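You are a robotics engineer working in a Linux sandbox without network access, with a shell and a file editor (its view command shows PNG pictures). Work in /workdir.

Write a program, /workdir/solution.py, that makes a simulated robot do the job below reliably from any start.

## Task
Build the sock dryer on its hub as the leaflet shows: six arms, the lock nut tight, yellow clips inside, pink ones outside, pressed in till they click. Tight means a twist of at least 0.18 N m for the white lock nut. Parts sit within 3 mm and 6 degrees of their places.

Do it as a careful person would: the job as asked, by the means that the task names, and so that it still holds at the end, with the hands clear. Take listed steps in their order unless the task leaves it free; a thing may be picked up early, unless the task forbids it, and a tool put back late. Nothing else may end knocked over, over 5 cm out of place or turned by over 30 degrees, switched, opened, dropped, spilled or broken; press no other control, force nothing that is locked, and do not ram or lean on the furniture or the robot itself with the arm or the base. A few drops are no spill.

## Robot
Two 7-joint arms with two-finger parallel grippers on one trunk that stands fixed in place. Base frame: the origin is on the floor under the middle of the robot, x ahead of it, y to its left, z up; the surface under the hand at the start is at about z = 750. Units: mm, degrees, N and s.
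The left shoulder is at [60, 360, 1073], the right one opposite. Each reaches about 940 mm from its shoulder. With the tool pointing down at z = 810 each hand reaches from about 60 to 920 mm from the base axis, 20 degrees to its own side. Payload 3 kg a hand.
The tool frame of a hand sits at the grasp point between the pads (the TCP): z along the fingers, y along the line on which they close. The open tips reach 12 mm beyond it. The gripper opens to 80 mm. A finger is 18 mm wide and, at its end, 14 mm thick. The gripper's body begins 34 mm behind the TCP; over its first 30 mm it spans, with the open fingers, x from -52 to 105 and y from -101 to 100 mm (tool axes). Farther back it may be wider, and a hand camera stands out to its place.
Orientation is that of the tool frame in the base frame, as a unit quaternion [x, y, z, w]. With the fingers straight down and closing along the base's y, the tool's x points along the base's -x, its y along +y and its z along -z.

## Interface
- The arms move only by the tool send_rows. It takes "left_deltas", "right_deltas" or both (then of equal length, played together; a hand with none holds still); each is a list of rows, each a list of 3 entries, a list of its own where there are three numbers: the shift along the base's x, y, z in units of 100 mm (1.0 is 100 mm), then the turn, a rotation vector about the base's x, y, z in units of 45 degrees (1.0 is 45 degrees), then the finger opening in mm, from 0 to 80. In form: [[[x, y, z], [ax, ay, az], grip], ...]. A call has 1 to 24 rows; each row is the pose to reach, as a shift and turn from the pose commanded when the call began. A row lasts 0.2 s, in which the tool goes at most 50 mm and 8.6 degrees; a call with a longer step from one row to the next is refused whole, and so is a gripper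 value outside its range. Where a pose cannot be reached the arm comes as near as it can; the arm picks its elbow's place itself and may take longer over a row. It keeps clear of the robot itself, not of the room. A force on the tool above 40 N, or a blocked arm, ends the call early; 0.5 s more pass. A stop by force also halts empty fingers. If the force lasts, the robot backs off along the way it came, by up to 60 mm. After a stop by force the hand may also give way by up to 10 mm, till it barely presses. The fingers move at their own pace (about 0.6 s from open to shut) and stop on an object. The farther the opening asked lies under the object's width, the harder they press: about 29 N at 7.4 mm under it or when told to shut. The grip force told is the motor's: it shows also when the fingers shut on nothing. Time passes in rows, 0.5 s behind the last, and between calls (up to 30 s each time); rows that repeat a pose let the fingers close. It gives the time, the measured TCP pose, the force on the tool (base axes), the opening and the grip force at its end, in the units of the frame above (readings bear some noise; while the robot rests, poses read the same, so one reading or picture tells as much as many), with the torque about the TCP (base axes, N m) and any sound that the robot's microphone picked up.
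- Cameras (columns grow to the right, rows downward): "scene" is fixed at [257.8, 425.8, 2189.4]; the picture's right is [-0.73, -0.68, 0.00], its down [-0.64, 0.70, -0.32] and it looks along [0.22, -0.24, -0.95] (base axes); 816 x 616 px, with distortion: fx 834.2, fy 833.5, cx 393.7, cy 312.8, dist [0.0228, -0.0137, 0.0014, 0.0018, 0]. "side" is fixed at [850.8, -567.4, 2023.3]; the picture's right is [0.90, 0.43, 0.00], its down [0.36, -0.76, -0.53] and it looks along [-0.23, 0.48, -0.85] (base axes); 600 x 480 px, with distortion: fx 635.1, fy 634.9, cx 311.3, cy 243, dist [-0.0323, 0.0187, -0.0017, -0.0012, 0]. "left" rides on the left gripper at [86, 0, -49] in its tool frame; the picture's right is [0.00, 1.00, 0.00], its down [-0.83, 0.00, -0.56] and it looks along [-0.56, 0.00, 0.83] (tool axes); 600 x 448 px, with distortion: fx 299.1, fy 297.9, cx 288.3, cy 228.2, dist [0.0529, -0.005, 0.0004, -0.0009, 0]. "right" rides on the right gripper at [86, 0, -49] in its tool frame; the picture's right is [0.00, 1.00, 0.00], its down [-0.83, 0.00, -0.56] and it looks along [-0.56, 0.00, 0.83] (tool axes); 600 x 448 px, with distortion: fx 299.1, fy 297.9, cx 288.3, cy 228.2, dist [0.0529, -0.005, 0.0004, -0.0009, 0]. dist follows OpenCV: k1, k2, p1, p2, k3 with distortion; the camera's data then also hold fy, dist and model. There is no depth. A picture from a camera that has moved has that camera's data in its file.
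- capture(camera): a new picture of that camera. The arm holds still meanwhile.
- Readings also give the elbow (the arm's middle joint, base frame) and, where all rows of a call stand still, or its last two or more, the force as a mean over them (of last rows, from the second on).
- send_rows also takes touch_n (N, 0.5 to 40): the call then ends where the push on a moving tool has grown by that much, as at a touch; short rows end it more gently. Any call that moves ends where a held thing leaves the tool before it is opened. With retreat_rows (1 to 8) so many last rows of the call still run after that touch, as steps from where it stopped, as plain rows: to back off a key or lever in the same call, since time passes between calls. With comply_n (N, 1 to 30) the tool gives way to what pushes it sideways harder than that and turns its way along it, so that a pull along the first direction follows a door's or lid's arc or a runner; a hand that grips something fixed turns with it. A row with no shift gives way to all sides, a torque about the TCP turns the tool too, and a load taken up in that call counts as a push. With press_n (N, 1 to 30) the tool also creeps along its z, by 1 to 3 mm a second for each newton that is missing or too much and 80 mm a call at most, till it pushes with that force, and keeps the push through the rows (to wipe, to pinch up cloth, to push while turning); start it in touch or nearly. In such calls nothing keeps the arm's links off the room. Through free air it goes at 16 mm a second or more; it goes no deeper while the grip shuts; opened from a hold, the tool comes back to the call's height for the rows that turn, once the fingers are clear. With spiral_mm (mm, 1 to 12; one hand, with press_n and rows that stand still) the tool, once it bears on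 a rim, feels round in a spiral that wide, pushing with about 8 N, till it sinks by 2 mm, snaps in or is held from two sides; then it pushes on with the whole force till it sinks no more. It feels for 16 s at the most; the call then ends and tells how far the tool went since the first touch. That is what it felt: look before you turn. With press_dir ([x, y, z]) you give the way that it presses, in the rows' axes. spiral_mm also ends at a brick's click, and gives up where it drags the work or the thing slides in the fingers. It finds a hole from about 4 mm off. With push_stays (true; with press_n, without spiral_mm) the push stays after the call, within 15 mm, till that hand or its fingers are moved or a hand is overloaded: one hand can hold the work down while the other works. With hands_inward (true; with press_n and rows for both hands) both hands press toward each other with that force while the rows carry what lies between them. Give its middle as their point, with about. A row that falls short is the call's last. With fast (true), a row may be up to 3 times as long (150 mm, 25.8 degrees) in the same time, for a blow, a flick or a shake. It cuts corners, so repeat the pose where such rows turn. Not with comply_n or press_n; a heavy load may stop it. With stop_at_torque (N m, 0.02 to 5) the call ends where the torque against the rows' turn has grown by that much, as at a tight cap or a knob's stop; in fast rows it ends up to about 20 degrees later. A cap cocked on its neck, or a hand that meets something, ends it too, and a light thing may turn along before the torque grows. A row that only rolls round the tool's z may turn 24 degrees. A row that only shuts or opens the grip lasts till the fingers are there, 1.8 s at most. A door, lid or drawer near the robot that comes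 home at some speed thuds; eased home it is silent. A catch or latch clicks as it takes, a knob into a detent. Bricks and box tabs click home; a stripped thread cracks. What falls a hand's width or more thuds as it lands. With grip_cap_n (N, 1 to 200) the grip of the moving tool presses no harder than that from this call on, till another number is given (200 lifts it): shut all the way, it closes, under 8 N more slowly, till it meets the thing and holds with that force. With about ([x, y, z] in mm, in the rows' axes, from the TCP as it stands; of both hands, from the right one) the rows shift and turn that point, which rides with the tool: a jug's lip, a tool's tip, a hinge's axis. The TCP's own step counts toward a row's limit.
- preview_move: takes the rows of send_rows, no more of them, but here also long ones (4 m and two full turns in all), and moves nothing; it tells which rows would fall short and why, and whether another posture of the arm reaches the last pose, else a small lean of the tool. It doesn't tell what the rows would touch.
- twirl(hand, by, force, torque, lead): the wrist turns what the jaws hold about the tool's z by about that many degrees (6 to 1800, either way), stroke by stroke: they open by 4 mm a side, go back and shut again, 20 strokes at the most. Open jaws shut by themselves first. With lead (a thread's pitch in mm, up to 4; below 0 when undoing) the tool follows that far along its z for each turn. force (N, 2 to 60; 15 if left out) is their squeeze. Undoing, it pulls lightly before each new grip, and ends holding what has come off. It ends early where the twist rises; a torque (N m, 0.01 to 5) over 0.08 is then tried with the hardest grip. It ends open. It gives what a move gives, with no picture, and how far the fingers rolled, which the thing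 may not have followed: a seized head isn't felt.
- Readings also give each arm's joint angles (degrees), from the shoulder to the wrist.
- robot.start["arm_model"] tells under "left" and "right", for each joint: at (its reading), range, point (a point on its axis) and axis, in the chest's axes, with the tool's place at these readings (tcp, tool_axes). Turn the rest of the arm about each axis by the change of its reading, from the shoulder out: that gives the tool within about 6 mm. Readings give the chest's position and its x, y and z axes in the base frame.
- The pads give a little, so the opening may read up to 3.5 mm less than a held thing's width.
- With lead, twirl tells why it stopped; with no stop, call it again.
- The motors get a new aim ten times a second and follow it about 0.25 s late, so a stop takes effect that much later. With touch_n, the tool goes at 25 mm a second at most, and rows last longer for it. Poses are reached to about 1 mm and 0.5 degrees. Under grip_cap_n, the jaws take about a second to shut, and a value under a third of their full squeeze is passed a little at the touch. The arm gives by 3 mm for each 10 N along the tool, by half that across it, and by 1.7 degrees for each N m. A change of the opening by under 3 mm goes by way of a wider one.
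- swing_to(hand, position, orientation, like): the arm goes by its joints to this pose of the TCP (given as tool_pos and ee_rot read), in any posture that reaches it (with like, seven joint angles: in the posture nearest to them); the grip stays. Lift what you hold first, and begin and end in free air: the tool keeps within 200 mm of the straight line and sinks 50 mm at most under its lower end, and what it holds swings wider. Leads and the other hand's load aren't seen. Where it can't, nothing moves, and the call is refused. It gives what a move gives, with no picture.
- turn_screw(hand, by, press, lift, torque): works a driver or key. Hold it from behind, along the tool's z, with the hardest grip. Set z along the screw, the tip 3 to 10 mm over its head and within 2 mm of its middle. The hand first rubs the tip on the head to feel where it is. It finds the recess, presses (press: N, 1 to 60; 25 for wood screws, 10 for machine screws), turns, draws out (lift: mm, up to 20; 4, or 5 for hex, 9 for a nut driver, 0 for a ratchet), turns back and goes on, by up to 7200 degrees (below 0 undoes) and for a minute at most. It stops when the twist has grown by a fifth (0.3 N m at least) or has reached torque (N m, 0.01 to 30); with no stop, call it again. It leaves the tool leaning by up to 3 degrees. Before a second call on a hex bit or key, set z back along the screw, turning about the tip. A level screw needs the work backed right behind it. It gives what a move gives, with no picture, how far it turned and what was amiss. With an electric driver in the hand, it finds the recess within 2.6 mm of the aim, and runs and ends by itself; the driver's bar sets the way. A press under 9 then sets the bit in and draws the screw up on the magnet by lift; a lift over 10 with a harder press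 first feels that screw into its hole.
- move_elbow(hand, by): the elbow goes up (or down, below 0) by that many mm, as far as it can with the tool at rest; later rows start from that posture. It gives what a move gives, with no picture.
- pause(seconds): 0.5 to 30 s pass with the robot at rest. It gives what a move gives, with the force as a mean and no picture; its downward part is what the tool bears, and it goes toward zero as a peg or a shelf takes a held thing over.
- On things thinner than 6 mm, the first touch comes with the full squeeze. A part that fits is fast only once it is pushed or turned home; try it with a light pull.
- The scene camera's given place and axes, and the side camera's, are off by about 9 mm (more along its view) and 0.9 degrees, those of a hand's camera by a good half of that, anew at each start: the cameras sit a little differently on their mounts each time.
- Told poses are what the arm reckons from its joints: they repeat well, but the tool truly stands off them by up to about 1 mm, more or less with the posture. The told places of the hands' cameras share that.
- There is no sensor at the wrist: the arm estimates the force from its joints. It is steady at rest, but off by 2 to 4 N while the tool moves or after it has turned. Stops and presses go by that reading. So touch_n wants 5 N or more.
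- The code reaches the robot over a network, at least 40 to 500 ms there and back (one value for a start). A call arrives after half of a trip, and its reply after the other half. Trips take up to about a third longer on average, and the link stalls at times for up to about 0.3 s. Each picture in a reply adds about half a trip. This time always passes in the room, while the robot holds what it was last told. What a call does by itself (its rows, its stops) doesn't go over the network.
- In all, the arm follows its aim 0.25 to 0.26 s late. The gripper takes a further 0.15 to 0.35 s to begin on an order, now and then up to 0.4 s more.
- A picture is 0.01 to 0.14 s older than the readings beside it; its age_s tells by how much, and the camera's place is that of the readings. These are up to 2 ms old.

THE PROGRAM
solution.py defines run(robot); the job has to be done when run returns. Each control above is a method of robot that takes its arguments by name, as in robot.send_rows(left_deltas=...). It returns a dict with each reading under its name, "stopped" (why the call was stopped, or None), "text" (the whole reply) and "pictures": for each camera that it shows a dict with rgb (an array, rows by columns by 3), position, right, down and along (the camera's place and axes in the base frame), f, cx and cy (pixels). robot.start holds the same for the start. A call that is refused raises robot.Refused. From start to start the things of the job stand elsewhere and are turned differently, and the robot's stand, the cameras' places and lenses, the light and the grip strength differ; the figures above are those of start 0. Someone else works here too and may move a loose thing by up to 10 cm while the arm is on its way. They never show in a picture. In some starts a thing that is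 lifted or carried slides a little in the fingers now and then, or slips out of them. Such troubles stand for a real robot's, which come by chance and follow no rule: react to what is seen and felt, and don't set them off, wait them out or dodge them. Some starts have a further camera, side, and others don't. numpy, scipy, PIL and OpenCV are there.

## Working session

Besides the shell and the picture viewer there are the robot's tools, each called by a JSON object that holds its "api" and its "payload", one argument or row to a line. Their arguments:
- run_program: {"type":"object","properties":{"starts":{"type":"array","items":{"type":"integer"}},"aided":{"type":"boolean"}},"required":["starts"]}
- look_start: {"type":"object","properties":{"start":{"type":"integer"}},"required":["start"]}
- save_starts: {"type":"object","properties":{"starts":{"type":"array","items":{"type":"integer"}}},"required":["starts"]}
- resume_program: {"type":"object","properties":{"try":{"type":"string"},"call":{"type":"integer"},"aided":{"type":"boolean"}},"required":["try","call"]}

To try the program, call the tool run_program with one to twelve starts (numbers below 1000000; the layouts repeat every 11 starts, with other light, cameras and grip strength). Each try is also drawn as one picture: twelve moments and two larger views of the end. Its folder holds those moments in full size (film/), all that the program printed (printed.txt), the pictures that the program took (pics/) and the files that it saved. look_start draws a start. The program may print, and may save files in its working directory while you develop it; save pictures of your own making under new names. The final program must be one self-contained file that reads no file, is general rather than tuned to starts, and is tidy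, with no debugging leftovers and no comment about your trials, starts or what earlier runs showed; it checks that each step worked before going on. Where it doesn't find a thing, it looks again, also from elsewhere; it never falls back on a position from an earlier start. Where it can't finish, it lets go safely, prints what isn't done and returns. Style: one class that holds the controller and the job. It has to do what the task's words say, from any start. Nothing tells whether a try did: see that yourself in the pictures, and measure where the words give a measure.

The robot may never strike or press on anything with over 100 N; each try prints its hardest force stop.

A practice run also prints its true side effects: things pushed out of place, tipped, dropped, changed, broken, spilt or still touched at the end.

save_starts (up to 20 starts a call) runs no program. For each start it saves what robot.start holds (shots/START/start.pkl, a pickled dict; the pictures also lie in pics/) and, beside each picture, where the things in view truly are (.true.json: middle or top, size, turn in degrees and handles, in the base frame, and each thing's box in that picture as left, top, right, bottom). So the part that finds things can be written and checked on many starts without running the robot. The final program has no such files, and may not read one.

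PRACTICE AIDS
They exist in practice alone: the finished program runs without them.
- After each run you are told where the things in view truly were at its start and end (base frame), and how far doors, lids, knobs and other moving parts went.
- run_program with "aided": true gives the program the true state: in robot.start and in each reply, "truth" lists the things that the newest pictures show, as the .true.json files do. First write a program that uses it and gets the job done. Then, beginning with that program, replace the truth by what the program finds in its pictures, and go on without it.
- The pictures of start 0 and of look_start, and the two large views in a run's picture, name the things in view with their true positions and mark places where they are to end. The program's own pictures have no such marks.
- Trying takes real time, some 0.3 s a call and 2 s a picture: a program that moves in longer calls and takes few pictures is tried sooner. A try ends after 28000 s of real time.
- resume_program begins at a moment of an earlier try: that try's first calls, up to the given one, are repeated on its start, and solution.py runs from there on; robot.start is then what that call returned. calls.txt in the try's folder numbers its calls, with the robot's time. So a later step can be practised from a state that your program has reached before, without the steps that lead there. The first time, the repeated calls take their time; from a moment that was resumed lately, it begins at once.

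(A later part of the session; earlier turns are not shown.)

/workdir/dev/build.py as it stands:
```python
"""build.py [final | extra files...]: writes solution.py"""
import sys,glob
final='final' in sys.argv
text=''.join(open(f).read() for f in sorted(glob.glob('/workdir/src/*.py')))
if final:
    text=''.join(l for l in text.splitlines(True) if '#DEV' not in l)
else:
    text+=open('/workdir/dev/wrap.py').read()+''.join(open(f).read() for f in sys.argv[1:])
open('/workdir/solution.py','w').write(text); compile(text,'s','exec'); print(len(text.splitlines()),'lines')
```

```bash
cd /workdir && python3 dev/build.py final && awk 'length>120' solution.py | wc -l && sed -n 1,300p solution.py
```

```text
2098 lines
0
"""Builds the sock dryer on its hub: six arms, the lock nut, six yellow clips, six pink clips.

Lengths are in mm and angles in degrees. A pose is a 4 x 4 matrix in the base frame. Every part is a
union of convex solids, which serves both to fit it to pictures and to keep the hands clear of it.
"""
from contextlib import suppress
from itertools import product
from types import SimpleNamespace

import cv2
import numpy as np
from scipy.optimize import linear_sum_assignment
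from scipy.spatial import ConvexHull, cKDTree
from scipy.spatial.transform import Rotation


# ---------------------------------------------------------------- poses

def shift(x=0.0, y=0.0, z=0.0):
    pose = np.eye(4)
    pose[:3, 3] = x, y, z
    return pose


def turn(axis, angle):
    i, j = {"x": (1, 2), "y": (2, 0), "z": (0, 1)}[axis]
    pose = np.eye(4)
    pose[i, i] = pose[j, j] = np.cos(np.radians(angle))
    pose[j, i] = np.sin(np.radians(angle))
    pose[i, j] = -pose[j, i]
    return pose


def from_vector(vector):
    """The pose of a shift and a rotation vector."""
    pose = shift(*vector[:3])
    pose[:3, :3] = cv2.Rodrigues(np.radians(np.asarray(vector[3:], float)))[0]
    return pose


def to_vector(pose):
    return np.r_[pose[:3, 3], Rotation.from_matrix(pose[:3, :3]).as_rotvec(degrees=True)]


def inverse(pose):
    return np.linalg.inv(pose)


def apply(pose, points):
    return np.asarray(points, float) @ pose[:3, :3].T + pose[:3, 3]


def unit(vectors):
    return vectors / np.maximum(np.linalg.norm(vectors, axis=-1, keepdims=True), 1e-9)


def wrap(angle, period=360.0):
    return (angle + period / 2) % period - period / 2


def bearing(vector):
    return float(np.degrees(np.arctan2(vector[1], vector[0])))


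def angle_between(a, b):
    return float(np.degrees(np.arccos(np.clip(unit(np.asarray(a, float)) @ unit(np.asarray(b, float)), -1, 1))))


def gap(a, b):
    """Distance and angle between two poses."""
    vector = to_vector(inverse(a) @ b)
    return np.linalg.norm(vector[:3]), np.linalg.norm(vector[3:])


# ---------------------------------------------------------------- shapes

def ring(radius, z, x=0.0, sides=24):
    angles = 2 * np.pi * (np.arange(sides) + 0.5) / sides
    radius *= 3 / (1 + 2 * np.cos(np.pi / sides))
    return np.c_[x + radius * np.cos(angles), radius * np.sin(angles), np.full(sides, z)]


def drum(radius, low, high, x=0.0, sides=24):
    return np.vstack([ring(radius, low, x, sides), ring(radius, high, x, sides)])


def box(xs, ys, zs):
    return np.array(list(product(xs, ys, zs)), float)


def make_shape(solids, rims=(), spacing=2.0):
    """Face planes and edge samples of convex solids. rims: (ring, side it is seen from) of holes."""
    planes, edges = [], []
    for number, corners in enumerate(solids):
        hull = ConvexHull(corners)
        planes.append(np.unique(hull.equations.round(6), axis=0))
        for face, (triangle, others) in enumerate(zip(hull.simplices, hull.neighbors)):
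            for k, other in enumerate(others):
                normals = hull.equations[[face, other], :3]
                if other > face and normals[0] @ normals[1] < 0.9999:
                    edges.append((*corners[np.delete(triangle, k)], *normals, number))
    for points, side in rims:
        edges += [(a, b, [0, 0, side], [0, 0, side], -1) for a, b in zip(points, np.roll(points, 1, 0))]
    rows = []
    for a, b, first, second, number in edges:
        count = max(1, round(np.linalg.norm(b - a) / spacing))
        rows += [np.r_[a + (b - a) * (k + 0.5) / count, unit(b - a), first, second, number] for k in range(count)]
    rows = np.array(rows)
    for number, faces in enumerate(planes):
        buried = (rows[:, :3] @ faces[:, :3].T + faces[:, 3]).max(1) < 0.45
        rows = rows[~buried | (rows[:, 12] == number) | (rows[:, 12] < 0)]
    cloud = rows[np.unique((rows[:, :3] / 4).round(), axis=0, return_index=True)[1], :3]
    return SimpleNamespace(solids=solids, planes=planes, cloud=cloud, points=rows[:, :3],
                           boxes=np.array([(corners.min(0), corners.max(0)) for corners in solids]),
                           along=rows[:, 3:6], first=rows[:, 6:9], second=rows[:, 9:12],
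                           sharp=(rows[:, 12] < 0) | ((rows[:, 6:9] * rows[:, 9:12]).sum(1) < 0.8))


def entry(faces, eye, points):
    """Where the sight lines to the points enter a solid, as a share of their length; infinite if they miss it."""
    slope = (points - eye) @ faces[:, :3].T
    slope[np.abs(slope) < 1e-9] = 1e-9
    cut = -(faces[:, :3] @ eye + faces[:, 3]) / slope
    enter, leave = np.where(slope < 0, cut, 0).max(1), np.where(slope > 0, cut, np.inf).min(1)
    return np.where(enter < leave, enter, np.inf)


def blocked(shape, eye, points, reach):
    """Whether the shape lies on the sight lines to the points, within reach times their length."""
    return np.min([entry(faces, eye, points) for faces in shape.planes], 0) < reach


def visible_edges(shape, eye):
    """The edge samples seen from eye (shape frame), and which of them lie on the outline."""
    sight = unit(eye - shape.points)
    first, second = (shape.first * sight).sum(1) > 0, (shape.second * sight).sum(1) > 0
    index = np.flatnonzero((first != second) | (first & second & shape.sharp))
    lifted = shape.points[index] + 0.3 * unit(shape.first[index] + shape.second[index])
    seen = ~blocked(shape, eye, lifted, 1.0)
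    return index[seen], ~blocked(shape, eye, lifted[seen], np.inf)


# ---------------------------------------------------------------- the kit and the hand

TABLE_Z = 750.0
FREE_Z = TABLE_Z + 320  # a tool at this height clears everything on the bench
JIG_HEIGHT, JIG_RADIUS, JIG_THICKNESS = 78.0, 157.0, 12.0  # the round stand that carries the hub
STUD_TOP, THREAD_LEAD = 31.7, 2.5
NUT_TORQUE = 0.34  # N m; leaves room over 0.18 for the error of the wrist's estimate
NUT_DRAG = 1.2  # how far the nut swings the arms about their pins as it is screwed down
ARM_RADIUS, PIN_RADIUS, ARM_TOP, ROOT_TOP = 85.0, 29.0, 15.5, 15.9
PERCH = shift(62) @ turn("y", 4.4) @ shift(-62)  # how an arm lies whose root rests on top of its pin
HOLE_AT = {"yellow": 0.0, "pink": 52.0}  # along an arm
PEG_LENGTH, RACK_TOP = 9.0, 16.0
TOLERANCE = 3.0  # how far a part may sit off its place
STRAY = 2.0  # an arm whose outer hole stands farther aside than this is straightened

HANDS = {"left": 1, "right": -1}
DOWN = turn("y", 180)
PAD, APPROACH = shift(z=3), shift(z=-40)  # in the tool frame: the middle of the pads, the stop before a grasp
MEETING = shift(470, 0, TABLE_Z + JIG_HEIGHT + 210)  # where one hand passes a part to the other
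LIMB_RADIUS = 62.0
SLIDE = 20.0  # how far a part can slide down between the fingers and still be held
SIGHT = 520.0  # how far a hand's camera makes out a part

# How far a fit may move a pose along and about three axes: freely, on a level, or within the play of a seat.
LOOSE, FLAT, SNUG = (12, 12, 12, 25, 25, 25), (8, 8, 0.01, 0.01, 0.01, 25), (0.8, 0.8, 0.01, 0.01, 0.01, 3)

# Ever wider choices of grasps; spare scales the margins kept to obstacles and to the ends of the joints.
PLAIN = SimpleNamespace(pitches=(12, 24), skews=(), spare=1.0)
USUAL = SimpleNamespace(pitches=(12, 24, 34, 44), skews=(15, 30, 45), spare=1.0)
TIGHT = SimpleNamespace(pitches=(6, 12, 18, 24, 30, 37, 44, 54, 64), skews=(10, 20, 30, 38, 45), spare=0.3)

DETOUR = 60.0  # what it costs a plan to set a part down on the way
PATIENCE = 20  # steps in a row that may pass without progress
MOST_CORRECTIONS = 24  # of crooked arms
SETBACKS = (RuntimeError, ValueError, cv2.error)  # a step that went wrong, or a picture that could not be read


def hub_shape(*stand):
    """The origin is on the top of the round stand; x runs along a slot."""
    outline = [(21.1, 2.0, 14.9), (41.5, 13.8, 14.9), (43.0, 8.0, 14.9)]
    outline += [(x, y, z) for x, y in ((19.4, 2.8), (40.7, 15.1), (43.0, 8.0)) for z in (3.9, 11.2)]
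    wedge = [(x, side * y, z) for x, y, z in outline for side in (1, -1)]
    stud = np.vstack([drum(6.75, 3.9, STUD_TOP - 1.5), ring(5.45, STUD_TOP)])
    solids = [*stand, drum(44, 0, 3.9, sides=48), stud]
    solids += [apply(turn("z", 30 + 60 * k), wedge) for k in range(6)]
    return make_shape(solids, [(apply(turn("z", 60 * k), ring(1.45, 13, 29, 8)), 1) for k in range(6)], 3.0)


def arm_shape():
    """The origin is under the inner hole; x points to the outer end."""
    solids = [box((-64, -39), (-7, 7), (3.9, ROOT_TOP)), box((-39, 52), (-7, 7), (0, ARM_TOP)),
              drum(10.45, 0, ARM_TOP), drum(10.45, 0, ARM_TOP, 52)]
    holes = [(2.8, 3.9, ROOT_TOP, -56), (3.2, 0, ARM_TOP, 0), (3.2, 0, ARM_TOP, 52)]
    return make_shape(solids, [(ring(radius, z, x, 16), side) for radius, low, high, x in holes
                               for z, side in ((low, -1), (high, 1))])


def clip_shape():
    """The origin is under the collar, the peg points down and the tails spread along x."""
    def slab(outline):
        return np.array([(x, y, z) for x, z in outline for y in (-6, 6)], float)

    tail = ((11.4, 7.5), (8.4, 7.5), (1, 28), (1, 29.5), (6.6, 29.5))
    solids = [slab([(side * x, z) for x, z in tail]) for side in (1, -1)]
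    solids += [slab([(side * x, z) for x, z in ((6.6, 29.5), (6, 41.5), (3.4, 54)) for side in (1, -1)]),
               drum(6.5, 0, 2, sides=20), drum(1.8, 2, 29.5, sides=12),
               np.vstack([drum(2.9, 3 - PEG_LENGTH, 0, sides=12), ring(1.8, -PEG_LENGTH, sides=12)])]
    return make_shape(solids, spacing=1.5)


def leaflet_face(across, up):
    """Points on the leaflet's sloping face. The origin is the middle of its foot."""
    return np.array([(0.47 * b, a, 0.883 * b) for a in across for b in up])


def patch(half, z, spacing):
    steps = np.arange(-half, half + 0.1, spacing)
    return box(steps, steps, [z])


def hand_boxes(opening):
    """Lower and upper corners, in the tool frame, of boxes round the fingers (six) and the hand."""
    finger = np.array([[(-9, 0, -6), (9, 14, 12)], [(-10, 8, -16), (10, 21, -6)], [(-11, 12, -34), (11, 26, -16)]])
    finger = finger + [0, opening / 2, 0]
    body = [[(-22, -102, -112), (22, 101, -34)], [(-52, -16, -82), (-22, 16, -49)],
            [(68, -16, -84), (106, 16, -49)], [(22, -6, -98), (75, 6, -68)], [(-46, -46, -260), (46, 46, -108)]]
    return np.concatenate([finger, np.sort(finger * [1, -1, 1], axis=1), body])


def site(point, yaw, width, cost=0, tilt=0, slack=16, lean=90, skew=0, play=0, rolls=(), over=2.5, seats=True):
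    """A place to grip a part, the fingers closing along yaw and tilt from slack more than its width.

    The hand may lean by up to lean, and come in askew by up to skew, or rolled; shutting it then turns the part, all
    but the play. The fingertips stay over what the part lies on. seats tells whether it can be mounted from this grip.
    """
    return SimpleNamespace(point=point, axis=(turn("z", yaw) @ turn("y", tilt))[:3, 0], width=width, cost=cost,
                           slack=slack, lean=lean, skew=skew, play=play, rolls=rolls, over=over, seats=seats)


HUB = hub_shape()
JIG = hub_shape(drum(JIG_RADIUS, -JIG_THICKNESS, 0, sides=96))
STAND = make_shape([drum(JIG_RADIUS, -JIG_THICKNESS, 0)], spacing=20.0)
LEG_TOPS = np.array([turn("z", angle) @ shift(125) for angle in (30, 150, 270)])
LEGS = make_shape([apply(top, drum(radius, -JIG_HEIGHT, high)) for top in LEG_TOPS
                   for radius, high in ((8.5, -JIG_THICKNESS), (22, 3 - JIG_HEIGHT))], spacing=5.0)
CLIP = clip_shape()
LEAFLET = make_shape([np.vstack([box((0, 180), (-211, 211), [0]), leaflet_face((-211, 211), [304])])], spacing=8.0)
NUT = make_shape([drum(29, 0, 3.2, sides=48), drum(17.9, 3.2, 20.2, sides=36)])
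ARM_SITES = [site((-24, 0, 11.7), 90, 14, skew=45), site((26, 0, 11.7), 90, 14, cost=15, skew=30),
             site((-50, 0, 11.7), 90, 14, cost=25, skew=20, seats=False),
             site((0, 0, 11.7), 90, 21, cost=30, skew=45, play=15, seats=False),
             site((52, 0, 11.7), 90, 21, cost=35, skew=20, play=15, seats=False),
             site((-0.8, 0, 8), 0, 126.5, seats=False)]
ARM_SITES += [site((along, 0, ARM_TOP / 2), 0, ARM_TOP, cost=20, tilt=90, skew=skew, seats=False)
              for along, skew in ((-24, 45), (0, 45), (26, 30), (52, 0))]
# Across its taper (yaw 0) a clip needs the flat of the pads, or it is squeezed out.
CLIP_SITES = [site((0, 0, 38 + higher), yaw, width, cost + 3 * higher, slack=10, lean=90 if yaw else 37, play=play)
              for higher in (0, 5)
              for yaw, width, cost, play in ((90, 12, 0, 0), (0, 13, 15, 0), (43, 17.5, 35, 5), (137, 17.5, 35, 5))]
CLIP_SITES += [site((0, 0, 14), 90, 12, cost=20, skew=20, seats=False), site((0, 0, 8), 0, 22.8, cost=20, seats=False),
               site((0, 0, 30), 90, 12, cost=30, skew=45, seats=False),
               site((0, 0, 35), 0, 13.5, cost=30, lean=37, skew=38, seats=False),
               site((0, 0, 22.5), 0, 63, cost=50, tilt=90, skew=10, play=10, slack=12, seats=False)]
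NUT_SITES = [site((0, 0, 15), yaw, 36, rolls=(-12, -7, 7, 12), over=3.5) for yaw in range(0, 180, 15)]
NUT_SITES += [site((0, 0, 1.6), yaw, 58, cost=40, seats=False) for yaw in range(0, 180, 15)]
CLIP_TRAITS = dict(shape=CLIP, count=6, stands=RACK_TOP, middle=(0, 0, 27), size=(12, 12), yaws=(0, 60, 120),
                   sites=CLIP_SITES, alike=(0, 180), hover=17.0,
                   lies=[np.eye(4), turn("x", 90), turn("y", 99), turn("x", 180)])
KINDS = {
    "arm": SimpleNamespace(name="arm", shape=arm_shape(), colour="teal", count=6, stands=0.0, middle=(-1, 0, 8),
                           size=(126, 15), yaws=(0, 180), sites=ARM_SITES, alike=(0,), hover=20.0,
                           lies=[turn("x", roll) for roll in (0, 90, 180, 270)]),
    "nut": SimpleNamespace(name="lock nut", shape=NUT, colour="white", count=1, stands=0.0, middle=(0, 0, 8),
                           size=(50, 50), yaws=(0,), alike=range(0, 360, 30), hover=14.0,
                           sites=NUT_SITES, lies=[turn("x", roll) for roll in (0, 123, 180)]),
    "yellow": SimpleNamespace(name="yellow clip", colour="yellow", **CLIP_TRAITS),
    "pink": SimpleNamespace(name="pink clip", colour="pink", **CLIP_TRAITS),
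}


def make_seats():
    """The places of the parts in the leaflet's order, each relative to the hub or to the arm on another seat."""
    def seat(name, local, base=None):
        return SimpleNamespace(kind=KINDS[name], local=local, base=base, part=None, final=True, cost=0.0, swings=0)

    arms = [seat("arm", turn("z", angle) @ shift(ARM_RADIUS)) for angle in range(0, 360, 60)]
    clips = [seat(name, shift(along, 0, ARM_TOP), arm) for name, along in HOLE_AT.items() for arm in arms]
    return arms + [seat("nut", shift(z=STUD_TOP))] + clips


def swung(pose, angle):
    """An arm's pose, turned about its pin."""
    return pose @ shift(PIN_RADIUS - ARM_RADIUS) @ turn("z", angle) @ shift(ARM_RADIUS - PIN_RADIUS)

# ---------------------------------------------------------------- pictures

WOOD_TINT, MAT_TINT, WHITE_TINT = (0.225, -0.39), (-0.76, -0.035), (0.02, -0.035)
CLIPPED = 247  # a colour channel this bright may be cut off
```

```bash
cd /workdir && sed -n 300,690p solution.py
```

```text
CLIPPED = 247  # a colour channel this bright may be cut off


def make_shot(picture, mount=None):
    """A picture with its camera. mount corrects the told pose of the camera."""
    told = shift(*picture["position"])
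    left, _, right = np.linalg.svd(np.array([picture["right"], picture["down"], picture["along"]], float).T)
    told[:3, :3] = left @ right
    rgb = cv2.GaussianBlur(np.asarray(picture["rgb"], np.float32), (0, 0), 0.7)
    return SimpleNamespace(told=told, pose=told if mount is None else told @ mount, rgb=rgb, masks={},
                           focal=np.array([picture["f"], picture.get("fy", picture["f"])], float),
                           centre=np.array([picture["cx"], picture["cy"]], float),
                           dist=np.r_[picture.get("dist", []), np.zeros(5)][:5],
                           hidden=np.zeros(rgb.shape[:2], np.uint8))


def project(shot, points):
    local = (np.asarray(points, float) - shot.pose[:3, 3]) @ shot.pose[:3, :3]
    depth = np.maximum(local[..., 2], 1e-3)
    x, y = np.clip(local[..., 0] / depth, -2, 2), np.clip(local[..., 1] / depth, -2, 2)
    k1, k2, p1, p2, k3 = shot.dist
    r = np.minimum(x * x + y * y, 2.5)
    gain = 1 + r * (k1 + r * (k2 + r * k3))
    bent = [x * gain + 2 * p1 * x * y + p2 * (r + 2 * x * x), y * gain + p1 * (r + 2 * y * y) + 2 * p2 * x * y]
    return np.stack(bent, -1) * shot.focal + shot.centre


def sample(image, pixels, outside=0):
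    """The image at a list or a grid of pixels."""
    grid = np.asarray(pixels, np.float32)
    if grid.ndim == 2:
        return sample(image, grid[None], outside)[0] if len(grid) else np.zeros((0,) + image.shape[2:])
    return cv2.remap(image, grid, None, cv2.INTER_LINEAR, borderValue=outside)


def silhouette(shot, shape, pose, grow=0):
    mask = np.zeros(shot.hidden.shape, np.uint8)
    for corners in shape.solids:
        points = apply(pose, corners)
        ahead = (points - shot.pose[:3, 3]) @ shot.pose[:3, 2] > 5
        if ahead.sum() > 2:
            hull = cv2.convexHull((project(shot, points[ahead]) * 8).astype(np.int32))
            cv2.fillConvexPoly(mask, hull, 1, shift=3)
    return cv2.dilate(mask, np.ones((2 * grow + 1,) * 2, np.uint8)) if grow else mask


def match_edges(shot, shape, pose, reach, colour=None):
    """Looks across each visible edge for its place in the picture, up to reach pixels away.

    With a colour it takes only the outline and looks for the end of that colour's mask."""
    index, outline = visible_edges(shape, apply(inverse(pose), shot.pose[:3, 3]))
    if colour:
        index = index[outline]
    points = apply(pose, shape.points[index])
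    pixels = project(shot, points)
    keep = np.all((pixels > 6) & (pixels < np.array(shot.hidden.shape[::-1]) - 7), 1)
    keep &= sample(shot.hidden, pixels, 1) == 0
    index, points, pixels = index[keep], points[keep], pixels[keep]
    along = unit(project(shot, points + 0.2 * shape.along[index] @ pose[:3, :3].T) - pixels)
    across = along[:, ::-1] * [1, -1]
    outward = project(shot, points + 0.2 * (shape.first + shape.second)[index] @ pose[:3, :3].T) - pixels
    across[(across * outward).sum(1) < 0] *= -1
    found = SimpleNamespace(shot=shot, points=shape.points[index], across=across, pixels=pixels, weight=np.zeros(0))
    if not len(index):
        return found
    steps = np.arange(-reach - 1.5, reach + 1.6, 0.5)
    grid = pixels[:, None] + steps[None, :, None] * across[:, None]
    image = shot.masks[colour] if colour else shot.rgb
    profile = sum(sample(image, grid + side * along[:, None]) for side in (-0.8, 0.8)) / 2
    slope = profile[:, :-2] - profile[:, 2:]
    slope = (slope[:, :-2] + 2 * slope[:, 1:-1] + slope[:, 2:]) / 4
    strength = np.maximum(slope, 0) * 60 if colour else np.linalg.norm(slope, axis=2)
    before, middle, after = strength[:, :-2], strength[:, 1:-1], strength[:, 2:]
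    steps = steps[3:-3]
    merit = np.where((middle >= before) & (middle > after) & (middle > 3.5),
                     np.sqrt(middle) * np.exp(-0.5 * (steps / reach) ** 2), 0)
    at = np.arange(len(index)), merit.argmax(1)
    bend = np.minimum(before[at] - 2 * middle[at] + after[at], -1e-6)
    offset = steps[at[1]] + np.clip(0.25 * (before[at] - after[at]) / bend, -0.25, 0.25)
    found.pixels = pixels + offset[:, None] * across
    found.weight = np.where(merit[at] > 0, np.minimum(middle[at] / 15, 1), 0)
    return found


def misfit(found, pose):
    return ((project(found.shot, apply(pose, found.points)) - found.pixels) * found.across).sum(1)


def improve(residuals, weight, guess, spread, scale, rounds=2):
    """Robust Gauss-Newton steps; spread is how far each unknown is expected to lie from zero."""
    prior = 1 / np.asarray(spread, float) ** 2
    for _ in range(rounds):
        error = residuals(guess)
        slopes = np.array([residuals(guess + step) - error for step in 0.01 * np.eye(len(guess))]) / 0.01
        weighted = slopes * weight / (1 + (error / scale) ** 2)
        guess = guess - np.linalg.solve(weighted @ slopes.T + np.diag(prior), weighted @ error + prior * guess)
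    return guess


def fit(shots, shape, pose, frame, spread, colour=None, coarse=(), fine=(3, 2, 2)):
    """Moves a shape along and about the axes of frame till its edges lie on those of the pictures.

    Returns the pose and the share of its edges that the pictures confirm."""
    rest, change = inverse(frame) @ pose, np.zeros(6)
    for reach, mask in [(reach, colour) for reach in coarse] + [(reach, None) for reach in fine]:
        found = [match_edges(shot, shape, frame @ from_vector(change) @ rest, reach, mask) for shot in shots]
        weight = np.concatenate([each.weight for each in found])
        if len(weight) < 12:
            return pose, 0.0

        def residuals(vector):
            moved = frame @ from_vector(vector) @ rest
            return np.concatenate([misfit(each, moved) for each in found])

        change = improve(residuals, weight, change, spread, reach / 3)
    agreement = np.exp(-0.5 * (residuals(change) / 0.8) ** 2) * (weight > 0)
    return frame @ from_vector(change) @ rest, float(agreement.mean())


def tints(shot):
    """Logarithms of red and of blue over green, which shade and exposure hardly change."""
    red, green, blue = np.log(shot.rgb + 3).transpose(2, 0, 1)
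    return red - green, blue - green


def colour_cast(shot):
    """The camera's colour cast: roughly the one that brings out wood, mat and white, finely by the first two."""
    lit = (shot.rgb[..., 1] > 30) & (shot.rgb.max(2) < CLIPPED)
    seen, steps = np.stack(tints(shot), -1)[lit][::40], np.arange(-0.39, 0.4, 0.03)
    casts = np.array(list(product(steps, steps)))
    expected = casts[:, None] + [WOOD_TINT, MAT_TINT, WHITE_TINT]
    counts = cKDTree(seen).query_ball_point(expected, 0.06, return_length=True)
    rough = casts[np.argmax(np.log(counts + 20).sum(1) - 8 * (casts ** 2).sum(1))]
    red, blue = (seen - rough).T
    wood = (red > 0.1) & (red < 0.4) & (blue < -0.22) & (blue > -0.65)
    mat = (red < -0.55) & (np.abs(blue + 0.05) < 0.17)
    return rough + [np.median(red[wood]) - WOOD_TINT[0] if wood.sum() > 75 else 0.0,
                    np.median(blue[mat]) - MAT_TINT[1] if mat.sum() > 375 else np.nan]


def add_masks(shot, cast, on_wood=False):
    """Sorts the pixels by colour. Where wood is known to be the background, any cool tint is teal.

    Where a channel is clipped its tint tells little, and the other channels decide."""
    red, blue = (tint - offset for tint, offset in zip(tints(shot), cast))
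    bright, (full_red, full_green, full_blue) = shot.rgb.max(2), (shot.rgb > CLIPPED).transpose(2, 0, 1)
    teal = (red < -0.5) & (blue > 0.025) & (bright > 20) | (red < -0.3) & ((blue > 0.04) & (bright > 140) | full_blue)
    yellow = (blue < -0.42 - 1.2 * red) & (blue < -0.6) | (blue < -0.25 - 2.2 * red) & (blue < -0.42) & (bright > 170)
    grey = (np.abs(red) < 0.12) & (np.abs(blue) < 0.16)
    masks = {"wood": ((red > 0.1) | full_red) & (red < 0.45) & (blue < -0.2) & (blue > -0.7),
             "mat": (red < -0.25) & (blue < 0.025) & (blue > -0.2),
             "teal": teal & (blue < 0.22) | on_wood & (red < -0.22),
             "white": grey & (bright > 55) | full_green & full_blue & (red > -0.12),
             "yellow": np.where(full_red, blue < -0.5, red > 0) & (red < 0.36) & yellow & (bright > 25),
             "pink": (red > 0.36) & (blue > -0.08) & (bright > 30) | full_red & ~full_green & (blue > 0.1)}
    shot.masks = {name: mask.astype(np.float32) for name, mask in masks.items()}


def coverage(shot, shape, pose, colour):
    """Of a shape's silhouette: the share in view, the share of that in colour, and the colour round it."""
    pixels = project(shot, apply(pose, shape.points))
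    in_view = float(np.mean(sample(shot.hidden, pixels, 1) == 0))
    if in_view == 0:
        return 0.0, 0.0, 1.0
    inside = silhouette(shot, shape, pose)
    around = cv2.dilate(inside, np.ones((9, 9), np.uint8)) - cv2.dilate(inside, np.ones((3, 3), np.uint8))
    shares = [cv2.mean(shot.masks[colour], area & ~shot.hidden)[0] for area in (inside, around)]
    return in_view, *shares


def sight_lines(shot, pixels):
    matrix = np.array([[shot.focal[0], 0, shot.centre[0]], [0, shot.focal[1], shot.centre[1]], [0, 0, 1]])
    flat = cv2.undistortPoints(np.asarray(pixels, float).reshape(-1, 1, 2), matrix, shot.dist)[:, 0]
    return unit(np.c_[flat, np.ones(len(flat))]) @ shot.pose[:3, :3].T


def ground(shot, pixels, z):
    """Where the sight lines of pixels meet the level z, at most 2.5 m away."""
    rays = sight_lines(shot, pixels)
    length = np.minimum((z - shot.pose[2, 3]) / np.minimum(rays[:, 2], -1e-3), 2500)
    return shot.pose[:3, 3] + rays * length[:, None]


def shadow(shot, shape, pose):
    """The coarse silhouette of a large shape, which may reach behind the camera."""
    rows, columns = shot.hidden.shape
    pixels = np.stack(np.meshgrid(np.arange(1.5, columns, 4), np.arange(1.5, rows, 4)), -1)
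    eye = apply(inverse(pose), shot.pose[:3, 3])
    mask = blocked(shape, eye, eye + sight_lines(shot, pixels) @ pose[:3, :3], np.inf).reshape(pixels.shape[:2])
    return cv2.dilate(cv2.resize(mask.astype(np.uint8), (columns, rows)), np.ones((5, 5), np.uint8))


def vote(shots, colour, levels, low, high, size, cell=2.0, most=8):
    """Places between the corners low and high where, seen from above, a bar of this size has the colour.

    Returns (score, pose) pairs, the best first."""
    length, width = size
    half = int((length / 2 + 22) / cell) + 1
    xs, ys = (np.arange(a - half * cell, b + half * cell, cell) for a, b in zip(low[:2], high[:2]))
    grid = np.stack(np.meshgrid(xs, ys, [0.0], indexing="ij"), -1)[:, :, 0]
    evidence = np.zeros(grid.shape[:2] + (2,), np.float32)
    for shot, z in product(shots, levels):
        pixels = project(shot, grid + [0, 0, z])
        known = sample(shot.hidden, pixels, 1) == 0
        evidence += np.dstack([sample(shot.masks[colour], pixels) * known, known]) / len(levels)
    dx, dy = np.mgrid[-half:half + 1, -half:half + 1] * cell
    yaws = np.arange(0, 180, 7.5) if length > width else [0.0]
    scores = []
    for yaw in np.radians(yaws):
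        along, across = dx * np.cos(yaw) + dy * np.sin(yaw), dy * np.cos(yaw) - dx * np.sin(yaw)
        distance = np.hypot(np.maximum(np.abs(along) - (length - width) / 2, 0), across) - width / 2
        shares = []
        for area in (distance < 0, (distance > 7) & (distance < 20)):
            mean = cv2.filter2D(evidence, -1, (area / area.sum()).astype(np.float32), borderType=cv2.BORDER_CONSTANT)
            shares.append(mean[..., 0] / np.maximum(mean[..., 1] + 0.05, 0.6))
        scores.append(shares[0] - shares[1])
    best, which = np.max(scores, 0), np.argmax(scores, 0)
    places = []
    while len(places) < most and best.max() > 0.3:
        at = np.unravel_index(best.argmax(), best.shape)
        pose = shift(*grid[at][:2], np.mean(levels)) @ turn("z", yaws[which[at]])
        places.append((float(best[at]), pose))
        local = apply(inverse(pose), grid)
        best[np.hypot(np.maximum(np.abs(local[..., 0]) - 0.6 * (length - width), 0), local[..., 1]) < width + 8] = 0
    return places


def slot_yaw(shot, frame, radii):
    """How far the hub's slots, empty or with arms in them, are turned in a frame: the wedges are redder."""
    angles = np.radians(np.arange(0, 360, 0.5))
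    circle = np.c_[np.cos(angles), np.sin(angles), np.zeros(len(angles))]
    red = sum(sample(shot.rgb, project(shot, apply(frame, radius * circle)))[:, 0] for radius in radii)
    return np.degrees(np.angle(-(red * np.exp(6j * angles)).sum())) / 6


def find_leaflet(shots, jig):
    """The leaflet's pose: white along the border of its face, the mat before and beside its foot."""
    shots = [SimpleNamespace(**{**vars(shot), "hidden": shot.hidden | shadow(shot, STAND, jig)}) for shot in shots]
    paper = np.vstack([leaflet_face(np.linspace(-200, 200, 11), (8, 25)), leaflet_face((-203, 203), (50, 90, 140))])
    mat = np.vstack([box((-10, -25), np.linspace(-200, 200, 11), [0]), box((-2, 5, 12), (-232, 232), [0])])
    yaw, out, aside, best = 0.0, 270.0, 0.0, 0.0
    foot = shift(*jig[:3, 3]) @ shift(z=-JIG_HEIGHT)
    for yaws, outs, asides in ((np.arange(-48, 49, 4), np.arange(-180, 181, 10), np.arange(-240, 241, 20)),
                               (np.arange(-4, 4.1, 1), np.arange(-12, 13, 3), np.arange(-40, 41, 5))):
        offsets = box(out + outs, aside + asides, [0])
        for angle in yaw + yaws:
            score = 0
            for colour, points in (("white", paper), ("mat", mat)):
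                places = apply(foot @ turn("z", angle), offsets[:, None] + points)
                votes = seen = 0
                for shot in shots:
                    pixels = project(shot, places)
                    known = sample(shot.hidden, pixels, 1) == 0
                    votes, seen = votes + known * (2 * sample(shot.masks[colour], pixels) - 1), seen + known
                score = score + (votes / np.maximum(seen, 1)).mean(1) / 2
            if score.max() > best:
                best, yaw, (out, aside, _) = score.max(), angle, offsets[score.argmax()]
    pose = foot @ turn("z", yaw) @ shift(out, aside)
    return fit(shots, LEAFLET, pose, pose, (15, 15, 0.01, 0.01, 0.01, 3), "white", (16, 8, 4))[0]


def find_legs(shots, jig):
    """The stand's pose, turned on by one slot if that is where the screws of its legs show in the wood."""
    def contrast(pose):
        spots = np.array([apply(pose @ top, np.vstack([(0, 0, 0), ring(10, 0, sides=6)])) for top in LEG_TOPS])
        wood = np.concatenate([sample(shot.masks["wood"], project(shot, spots)) for shot in shots])
        return np.maximum(wood[:, 1:].min(1) - wood[:, 0], 0).sum()

    return max(jig, jig @ turn("z", 60), key=contrast)


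def stand_places(shots):
    """Places where the pictures show a wooden disc with the mat round it, the likeliest first."""
    level = TABLE_Z + JIG_HEIGHT
    plain = [SimpleNamespace(**{**vars(shot), "hidden": (shot.masks["wood"] + shot.masks["mat"] == 0).astype(np.uint8)})
             for shot in shots]
    places = []
    for score, pose in vote(plain, "wood", [level], (300, -350), (850, 350), (305, 305), 5, 4):
        around = apply(pose, ring(JIG_RADIUS + 30, 0, sides=72))
        mat = np.max([sample(shot.masks["mat"], project(shot, around)) for shot in shots], 0).mean()
        if mat > 0.3:
            places.append((score + mat, pose[:3, 3]))
    return [place for _, place in sorted(places, key=lambda each: -each[0])]


def find_hub(shot, near, spread):
    """The pose of the stand with the hub as one picture shows it, or None."""
    places = vote([shot], "white", [near[2] + 12], near - spread, near + spread, (84, 84), 1.5, 2)
    best = 0.68, None
    for (_, place), yaw in product(places, range(0, 60, 10)):
        pose = shift(z=-12) @ place @ turn("z", yaw)
        pose, _ = fit([shot], HUB, pose, pose, (5, 5, 5, 0.1, 0.1, 5), fine=(6, 4, 2))
        pose, agreement = fit([shot], JIG, pose, pose, (5, 5, 5, 0.7, 0.7, 5), fine=(6, 4, 2, 2))
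        best = max(best, (agreement, pose), key=lambda found: found[0])
    return best[1]


def told_mount(tools, cameras):
    """Where the robot reckons the camera on the hand, and by how much its told places stand off that."""
    tools, cameras = np.array(tools), np.array(cameras)
    terms = np.vstack([np.c_[tool[:3, :3], np.eye(3)] for tool in tools] + [0.2 * np.eye(6)[3:]])
    solution = np.linalg.lstsq(terms, np.r_[(cameras - tools)[:, :3, 3].ravel(), 0, 0, 0], rcond=None)[0]
    mount = shift(*solution[:3])
    mount[:3, :3] = Rotation.from_matrix((inverse(tools) @ cameras)[:, :3, :3]).mean().as_matrix()
    return mount, solution[3:]


def true_mount(found, correction, jig):
    """The camera's offset from its told pose, and the stand's pose, from edges found in several pictures."""
    def posed(vector):
        for each, sag in zip(found, vector[12:].reshape(-1, 3)):
            each.shot.pose = shift(*sag) @ correction @ each.shot.told @ from_vector(vector[:6])
        return jig @ from_vector(vector[6:12])

    def residuals(vector):
        pose = posed(vector)
        return np.concatenate([misfit(each, pose) for each in found])

    spread = [5, 5, 5, 0.6, 0.6, 0.6, 30, 30, 0.1, 0.02, 0.02, 10] + [0.06] * 3 * len(found)
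    guess = np.zeros(len(spread))
    for scale in (30, 1, 0.6):
        guess = improve(residuals, np.concatenate([each.weight for each in found]), guess, spread, scale, 3)
        found = [match_edges(each.shot, JIG, posed(guess), 2) for each in found]
    return from_vector(guess[:6]), jig @ shift(*guess[6:9]) @ turn("z", guess[11])


def refit(shots, kind, guesses, spread, frame=None, coarse=(8, 5, 3)):
    """The best fit of a part from several first guesses: its pose, and a score from 0 to 1."""
    best = guesses[0], 0.0
    for guess in guesses:
        about = shift(*apply(guess, kind.middle)) if frame is None else frame
        pose, agreement = fit(shots, kind.shape, guess, about, spread, kind.colour, coarse, (2, 2))
        in_view, coloured, _ = np.transpose([coverage(shot, kind.shape, pose, kind.colour) for shot in shots])
        score = agreement * np.average(coloured, weights=in_view + 1e-6)
        if score > best[1]:
            best = pose, score
    return best


def perched(shot, pose):
    """Whether an arm that is seen at about this pose has its root on top of the pin."""
    kind = KINDS["arm"]
    level, tilted = (refit([shot], kind, [pose @ shift(out) @ tilt for out in (-2, 0, 2)], SNUG, pose, coarse=())[1]
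                     for tilt in (np.eye(4), PERCH))
    return tilted > max(level + 0.1, 0.55)


def guess_lies(shots, evidence, kind, point, count=16):
    """The poses near a point that best suit each picture's evidence for a part, all turned differently."""
    def backing(points):
        return sum(sample(image, project(shot, points)) for shot, image in zip(shots, evidence))

    places = point + box(*[np.arange(-60, 61, 5)] * 2, np.arange(-9, 52, 5))
    places = places[np.argsort(-backing(places))[:600]]
    points = (kind.shape.cloud - kind.middle)[::len(kind.shape.cloud) // 40]
    slopes = [np.eye(4)] + [turn(axis, angle) for axis, angle in product("xy", (-25, 25))]
    turns, scores = [], []
    for lie, slope, yaw in product(kind.lies, slopes, range(0, 360, 12)):
        turns.append(turn("z", yaw) @ slope @ lie)
        scores.append(backing(places[:, None] + apply(turns[-1], points)).mean(1) + slope[2, 2])
    turns, scores = np.array(turns), np.array(scores)
    for _ in range(count):
        which, where = np.unravel_index(scores.argmax(), scores.shape)
        yield shift(*places[where]) @ turns[which] @ shift(*np.negative(kind.middle))
        for yaw in kind.alike:
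            scores[(turns * (turns[which] @ turn("z", yaw))).sum((1, 2)) > 3.5] = -np.inf


def look_alikes(kind, pose):
    """A pose and those that may be mistaken for it: the part turned over, or end for end, about its middle."""
    middle = shift(*kind.middle)
    turns = [np.eye(4)] + [turn(axis, angle) for axis, angle in product("xyz", (90, 180, 270))]
    return [pose @ middle @ each @ inverse(middle) for each in turns]


def guess_poses(shot, kind, unexplained):
    """For each place where the unexplained colour suggests an upright part, the poses to try."""
    _, labels, stats, _ = cv2.connectedComponentsWithStats(unexplained)
    foot = TABLE_Z + kind.stands
    for label in 1 + np.flatnonzero((stats[1:, 4] > 60) & (stats[1:, 4] < 60000)):
        pixels = np.argwhere(labels == label)[::5, ::-1]
        points = ground(shot, pixels, foot + kind.middle[2])
        distance = np.median(np.linalg.norm(points - shot.pose[:3, 3], axis=1))
        if distance > SIGHT or stats[label, 4] * (distance / shot.focal[0]) ** 2 < 0.4 * np.prod(kind.size):
            continue
        levels = foot + kind.middle[2] * np.array([0.3, 0.8, 1.3, 1.8])
        low, high = np.percentile(points, [1, 99], axis=0)
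        if max(high - low) < 400:
            for _, place in vote([shot], kind.colour, levels, low, high, kind.size, most=2 * kind.count):
                yield [shift(*place[:2, 3], foot) @ turn("z", bearing(place[:, 0]) + yaw) for yaw in kind.yaws]
```

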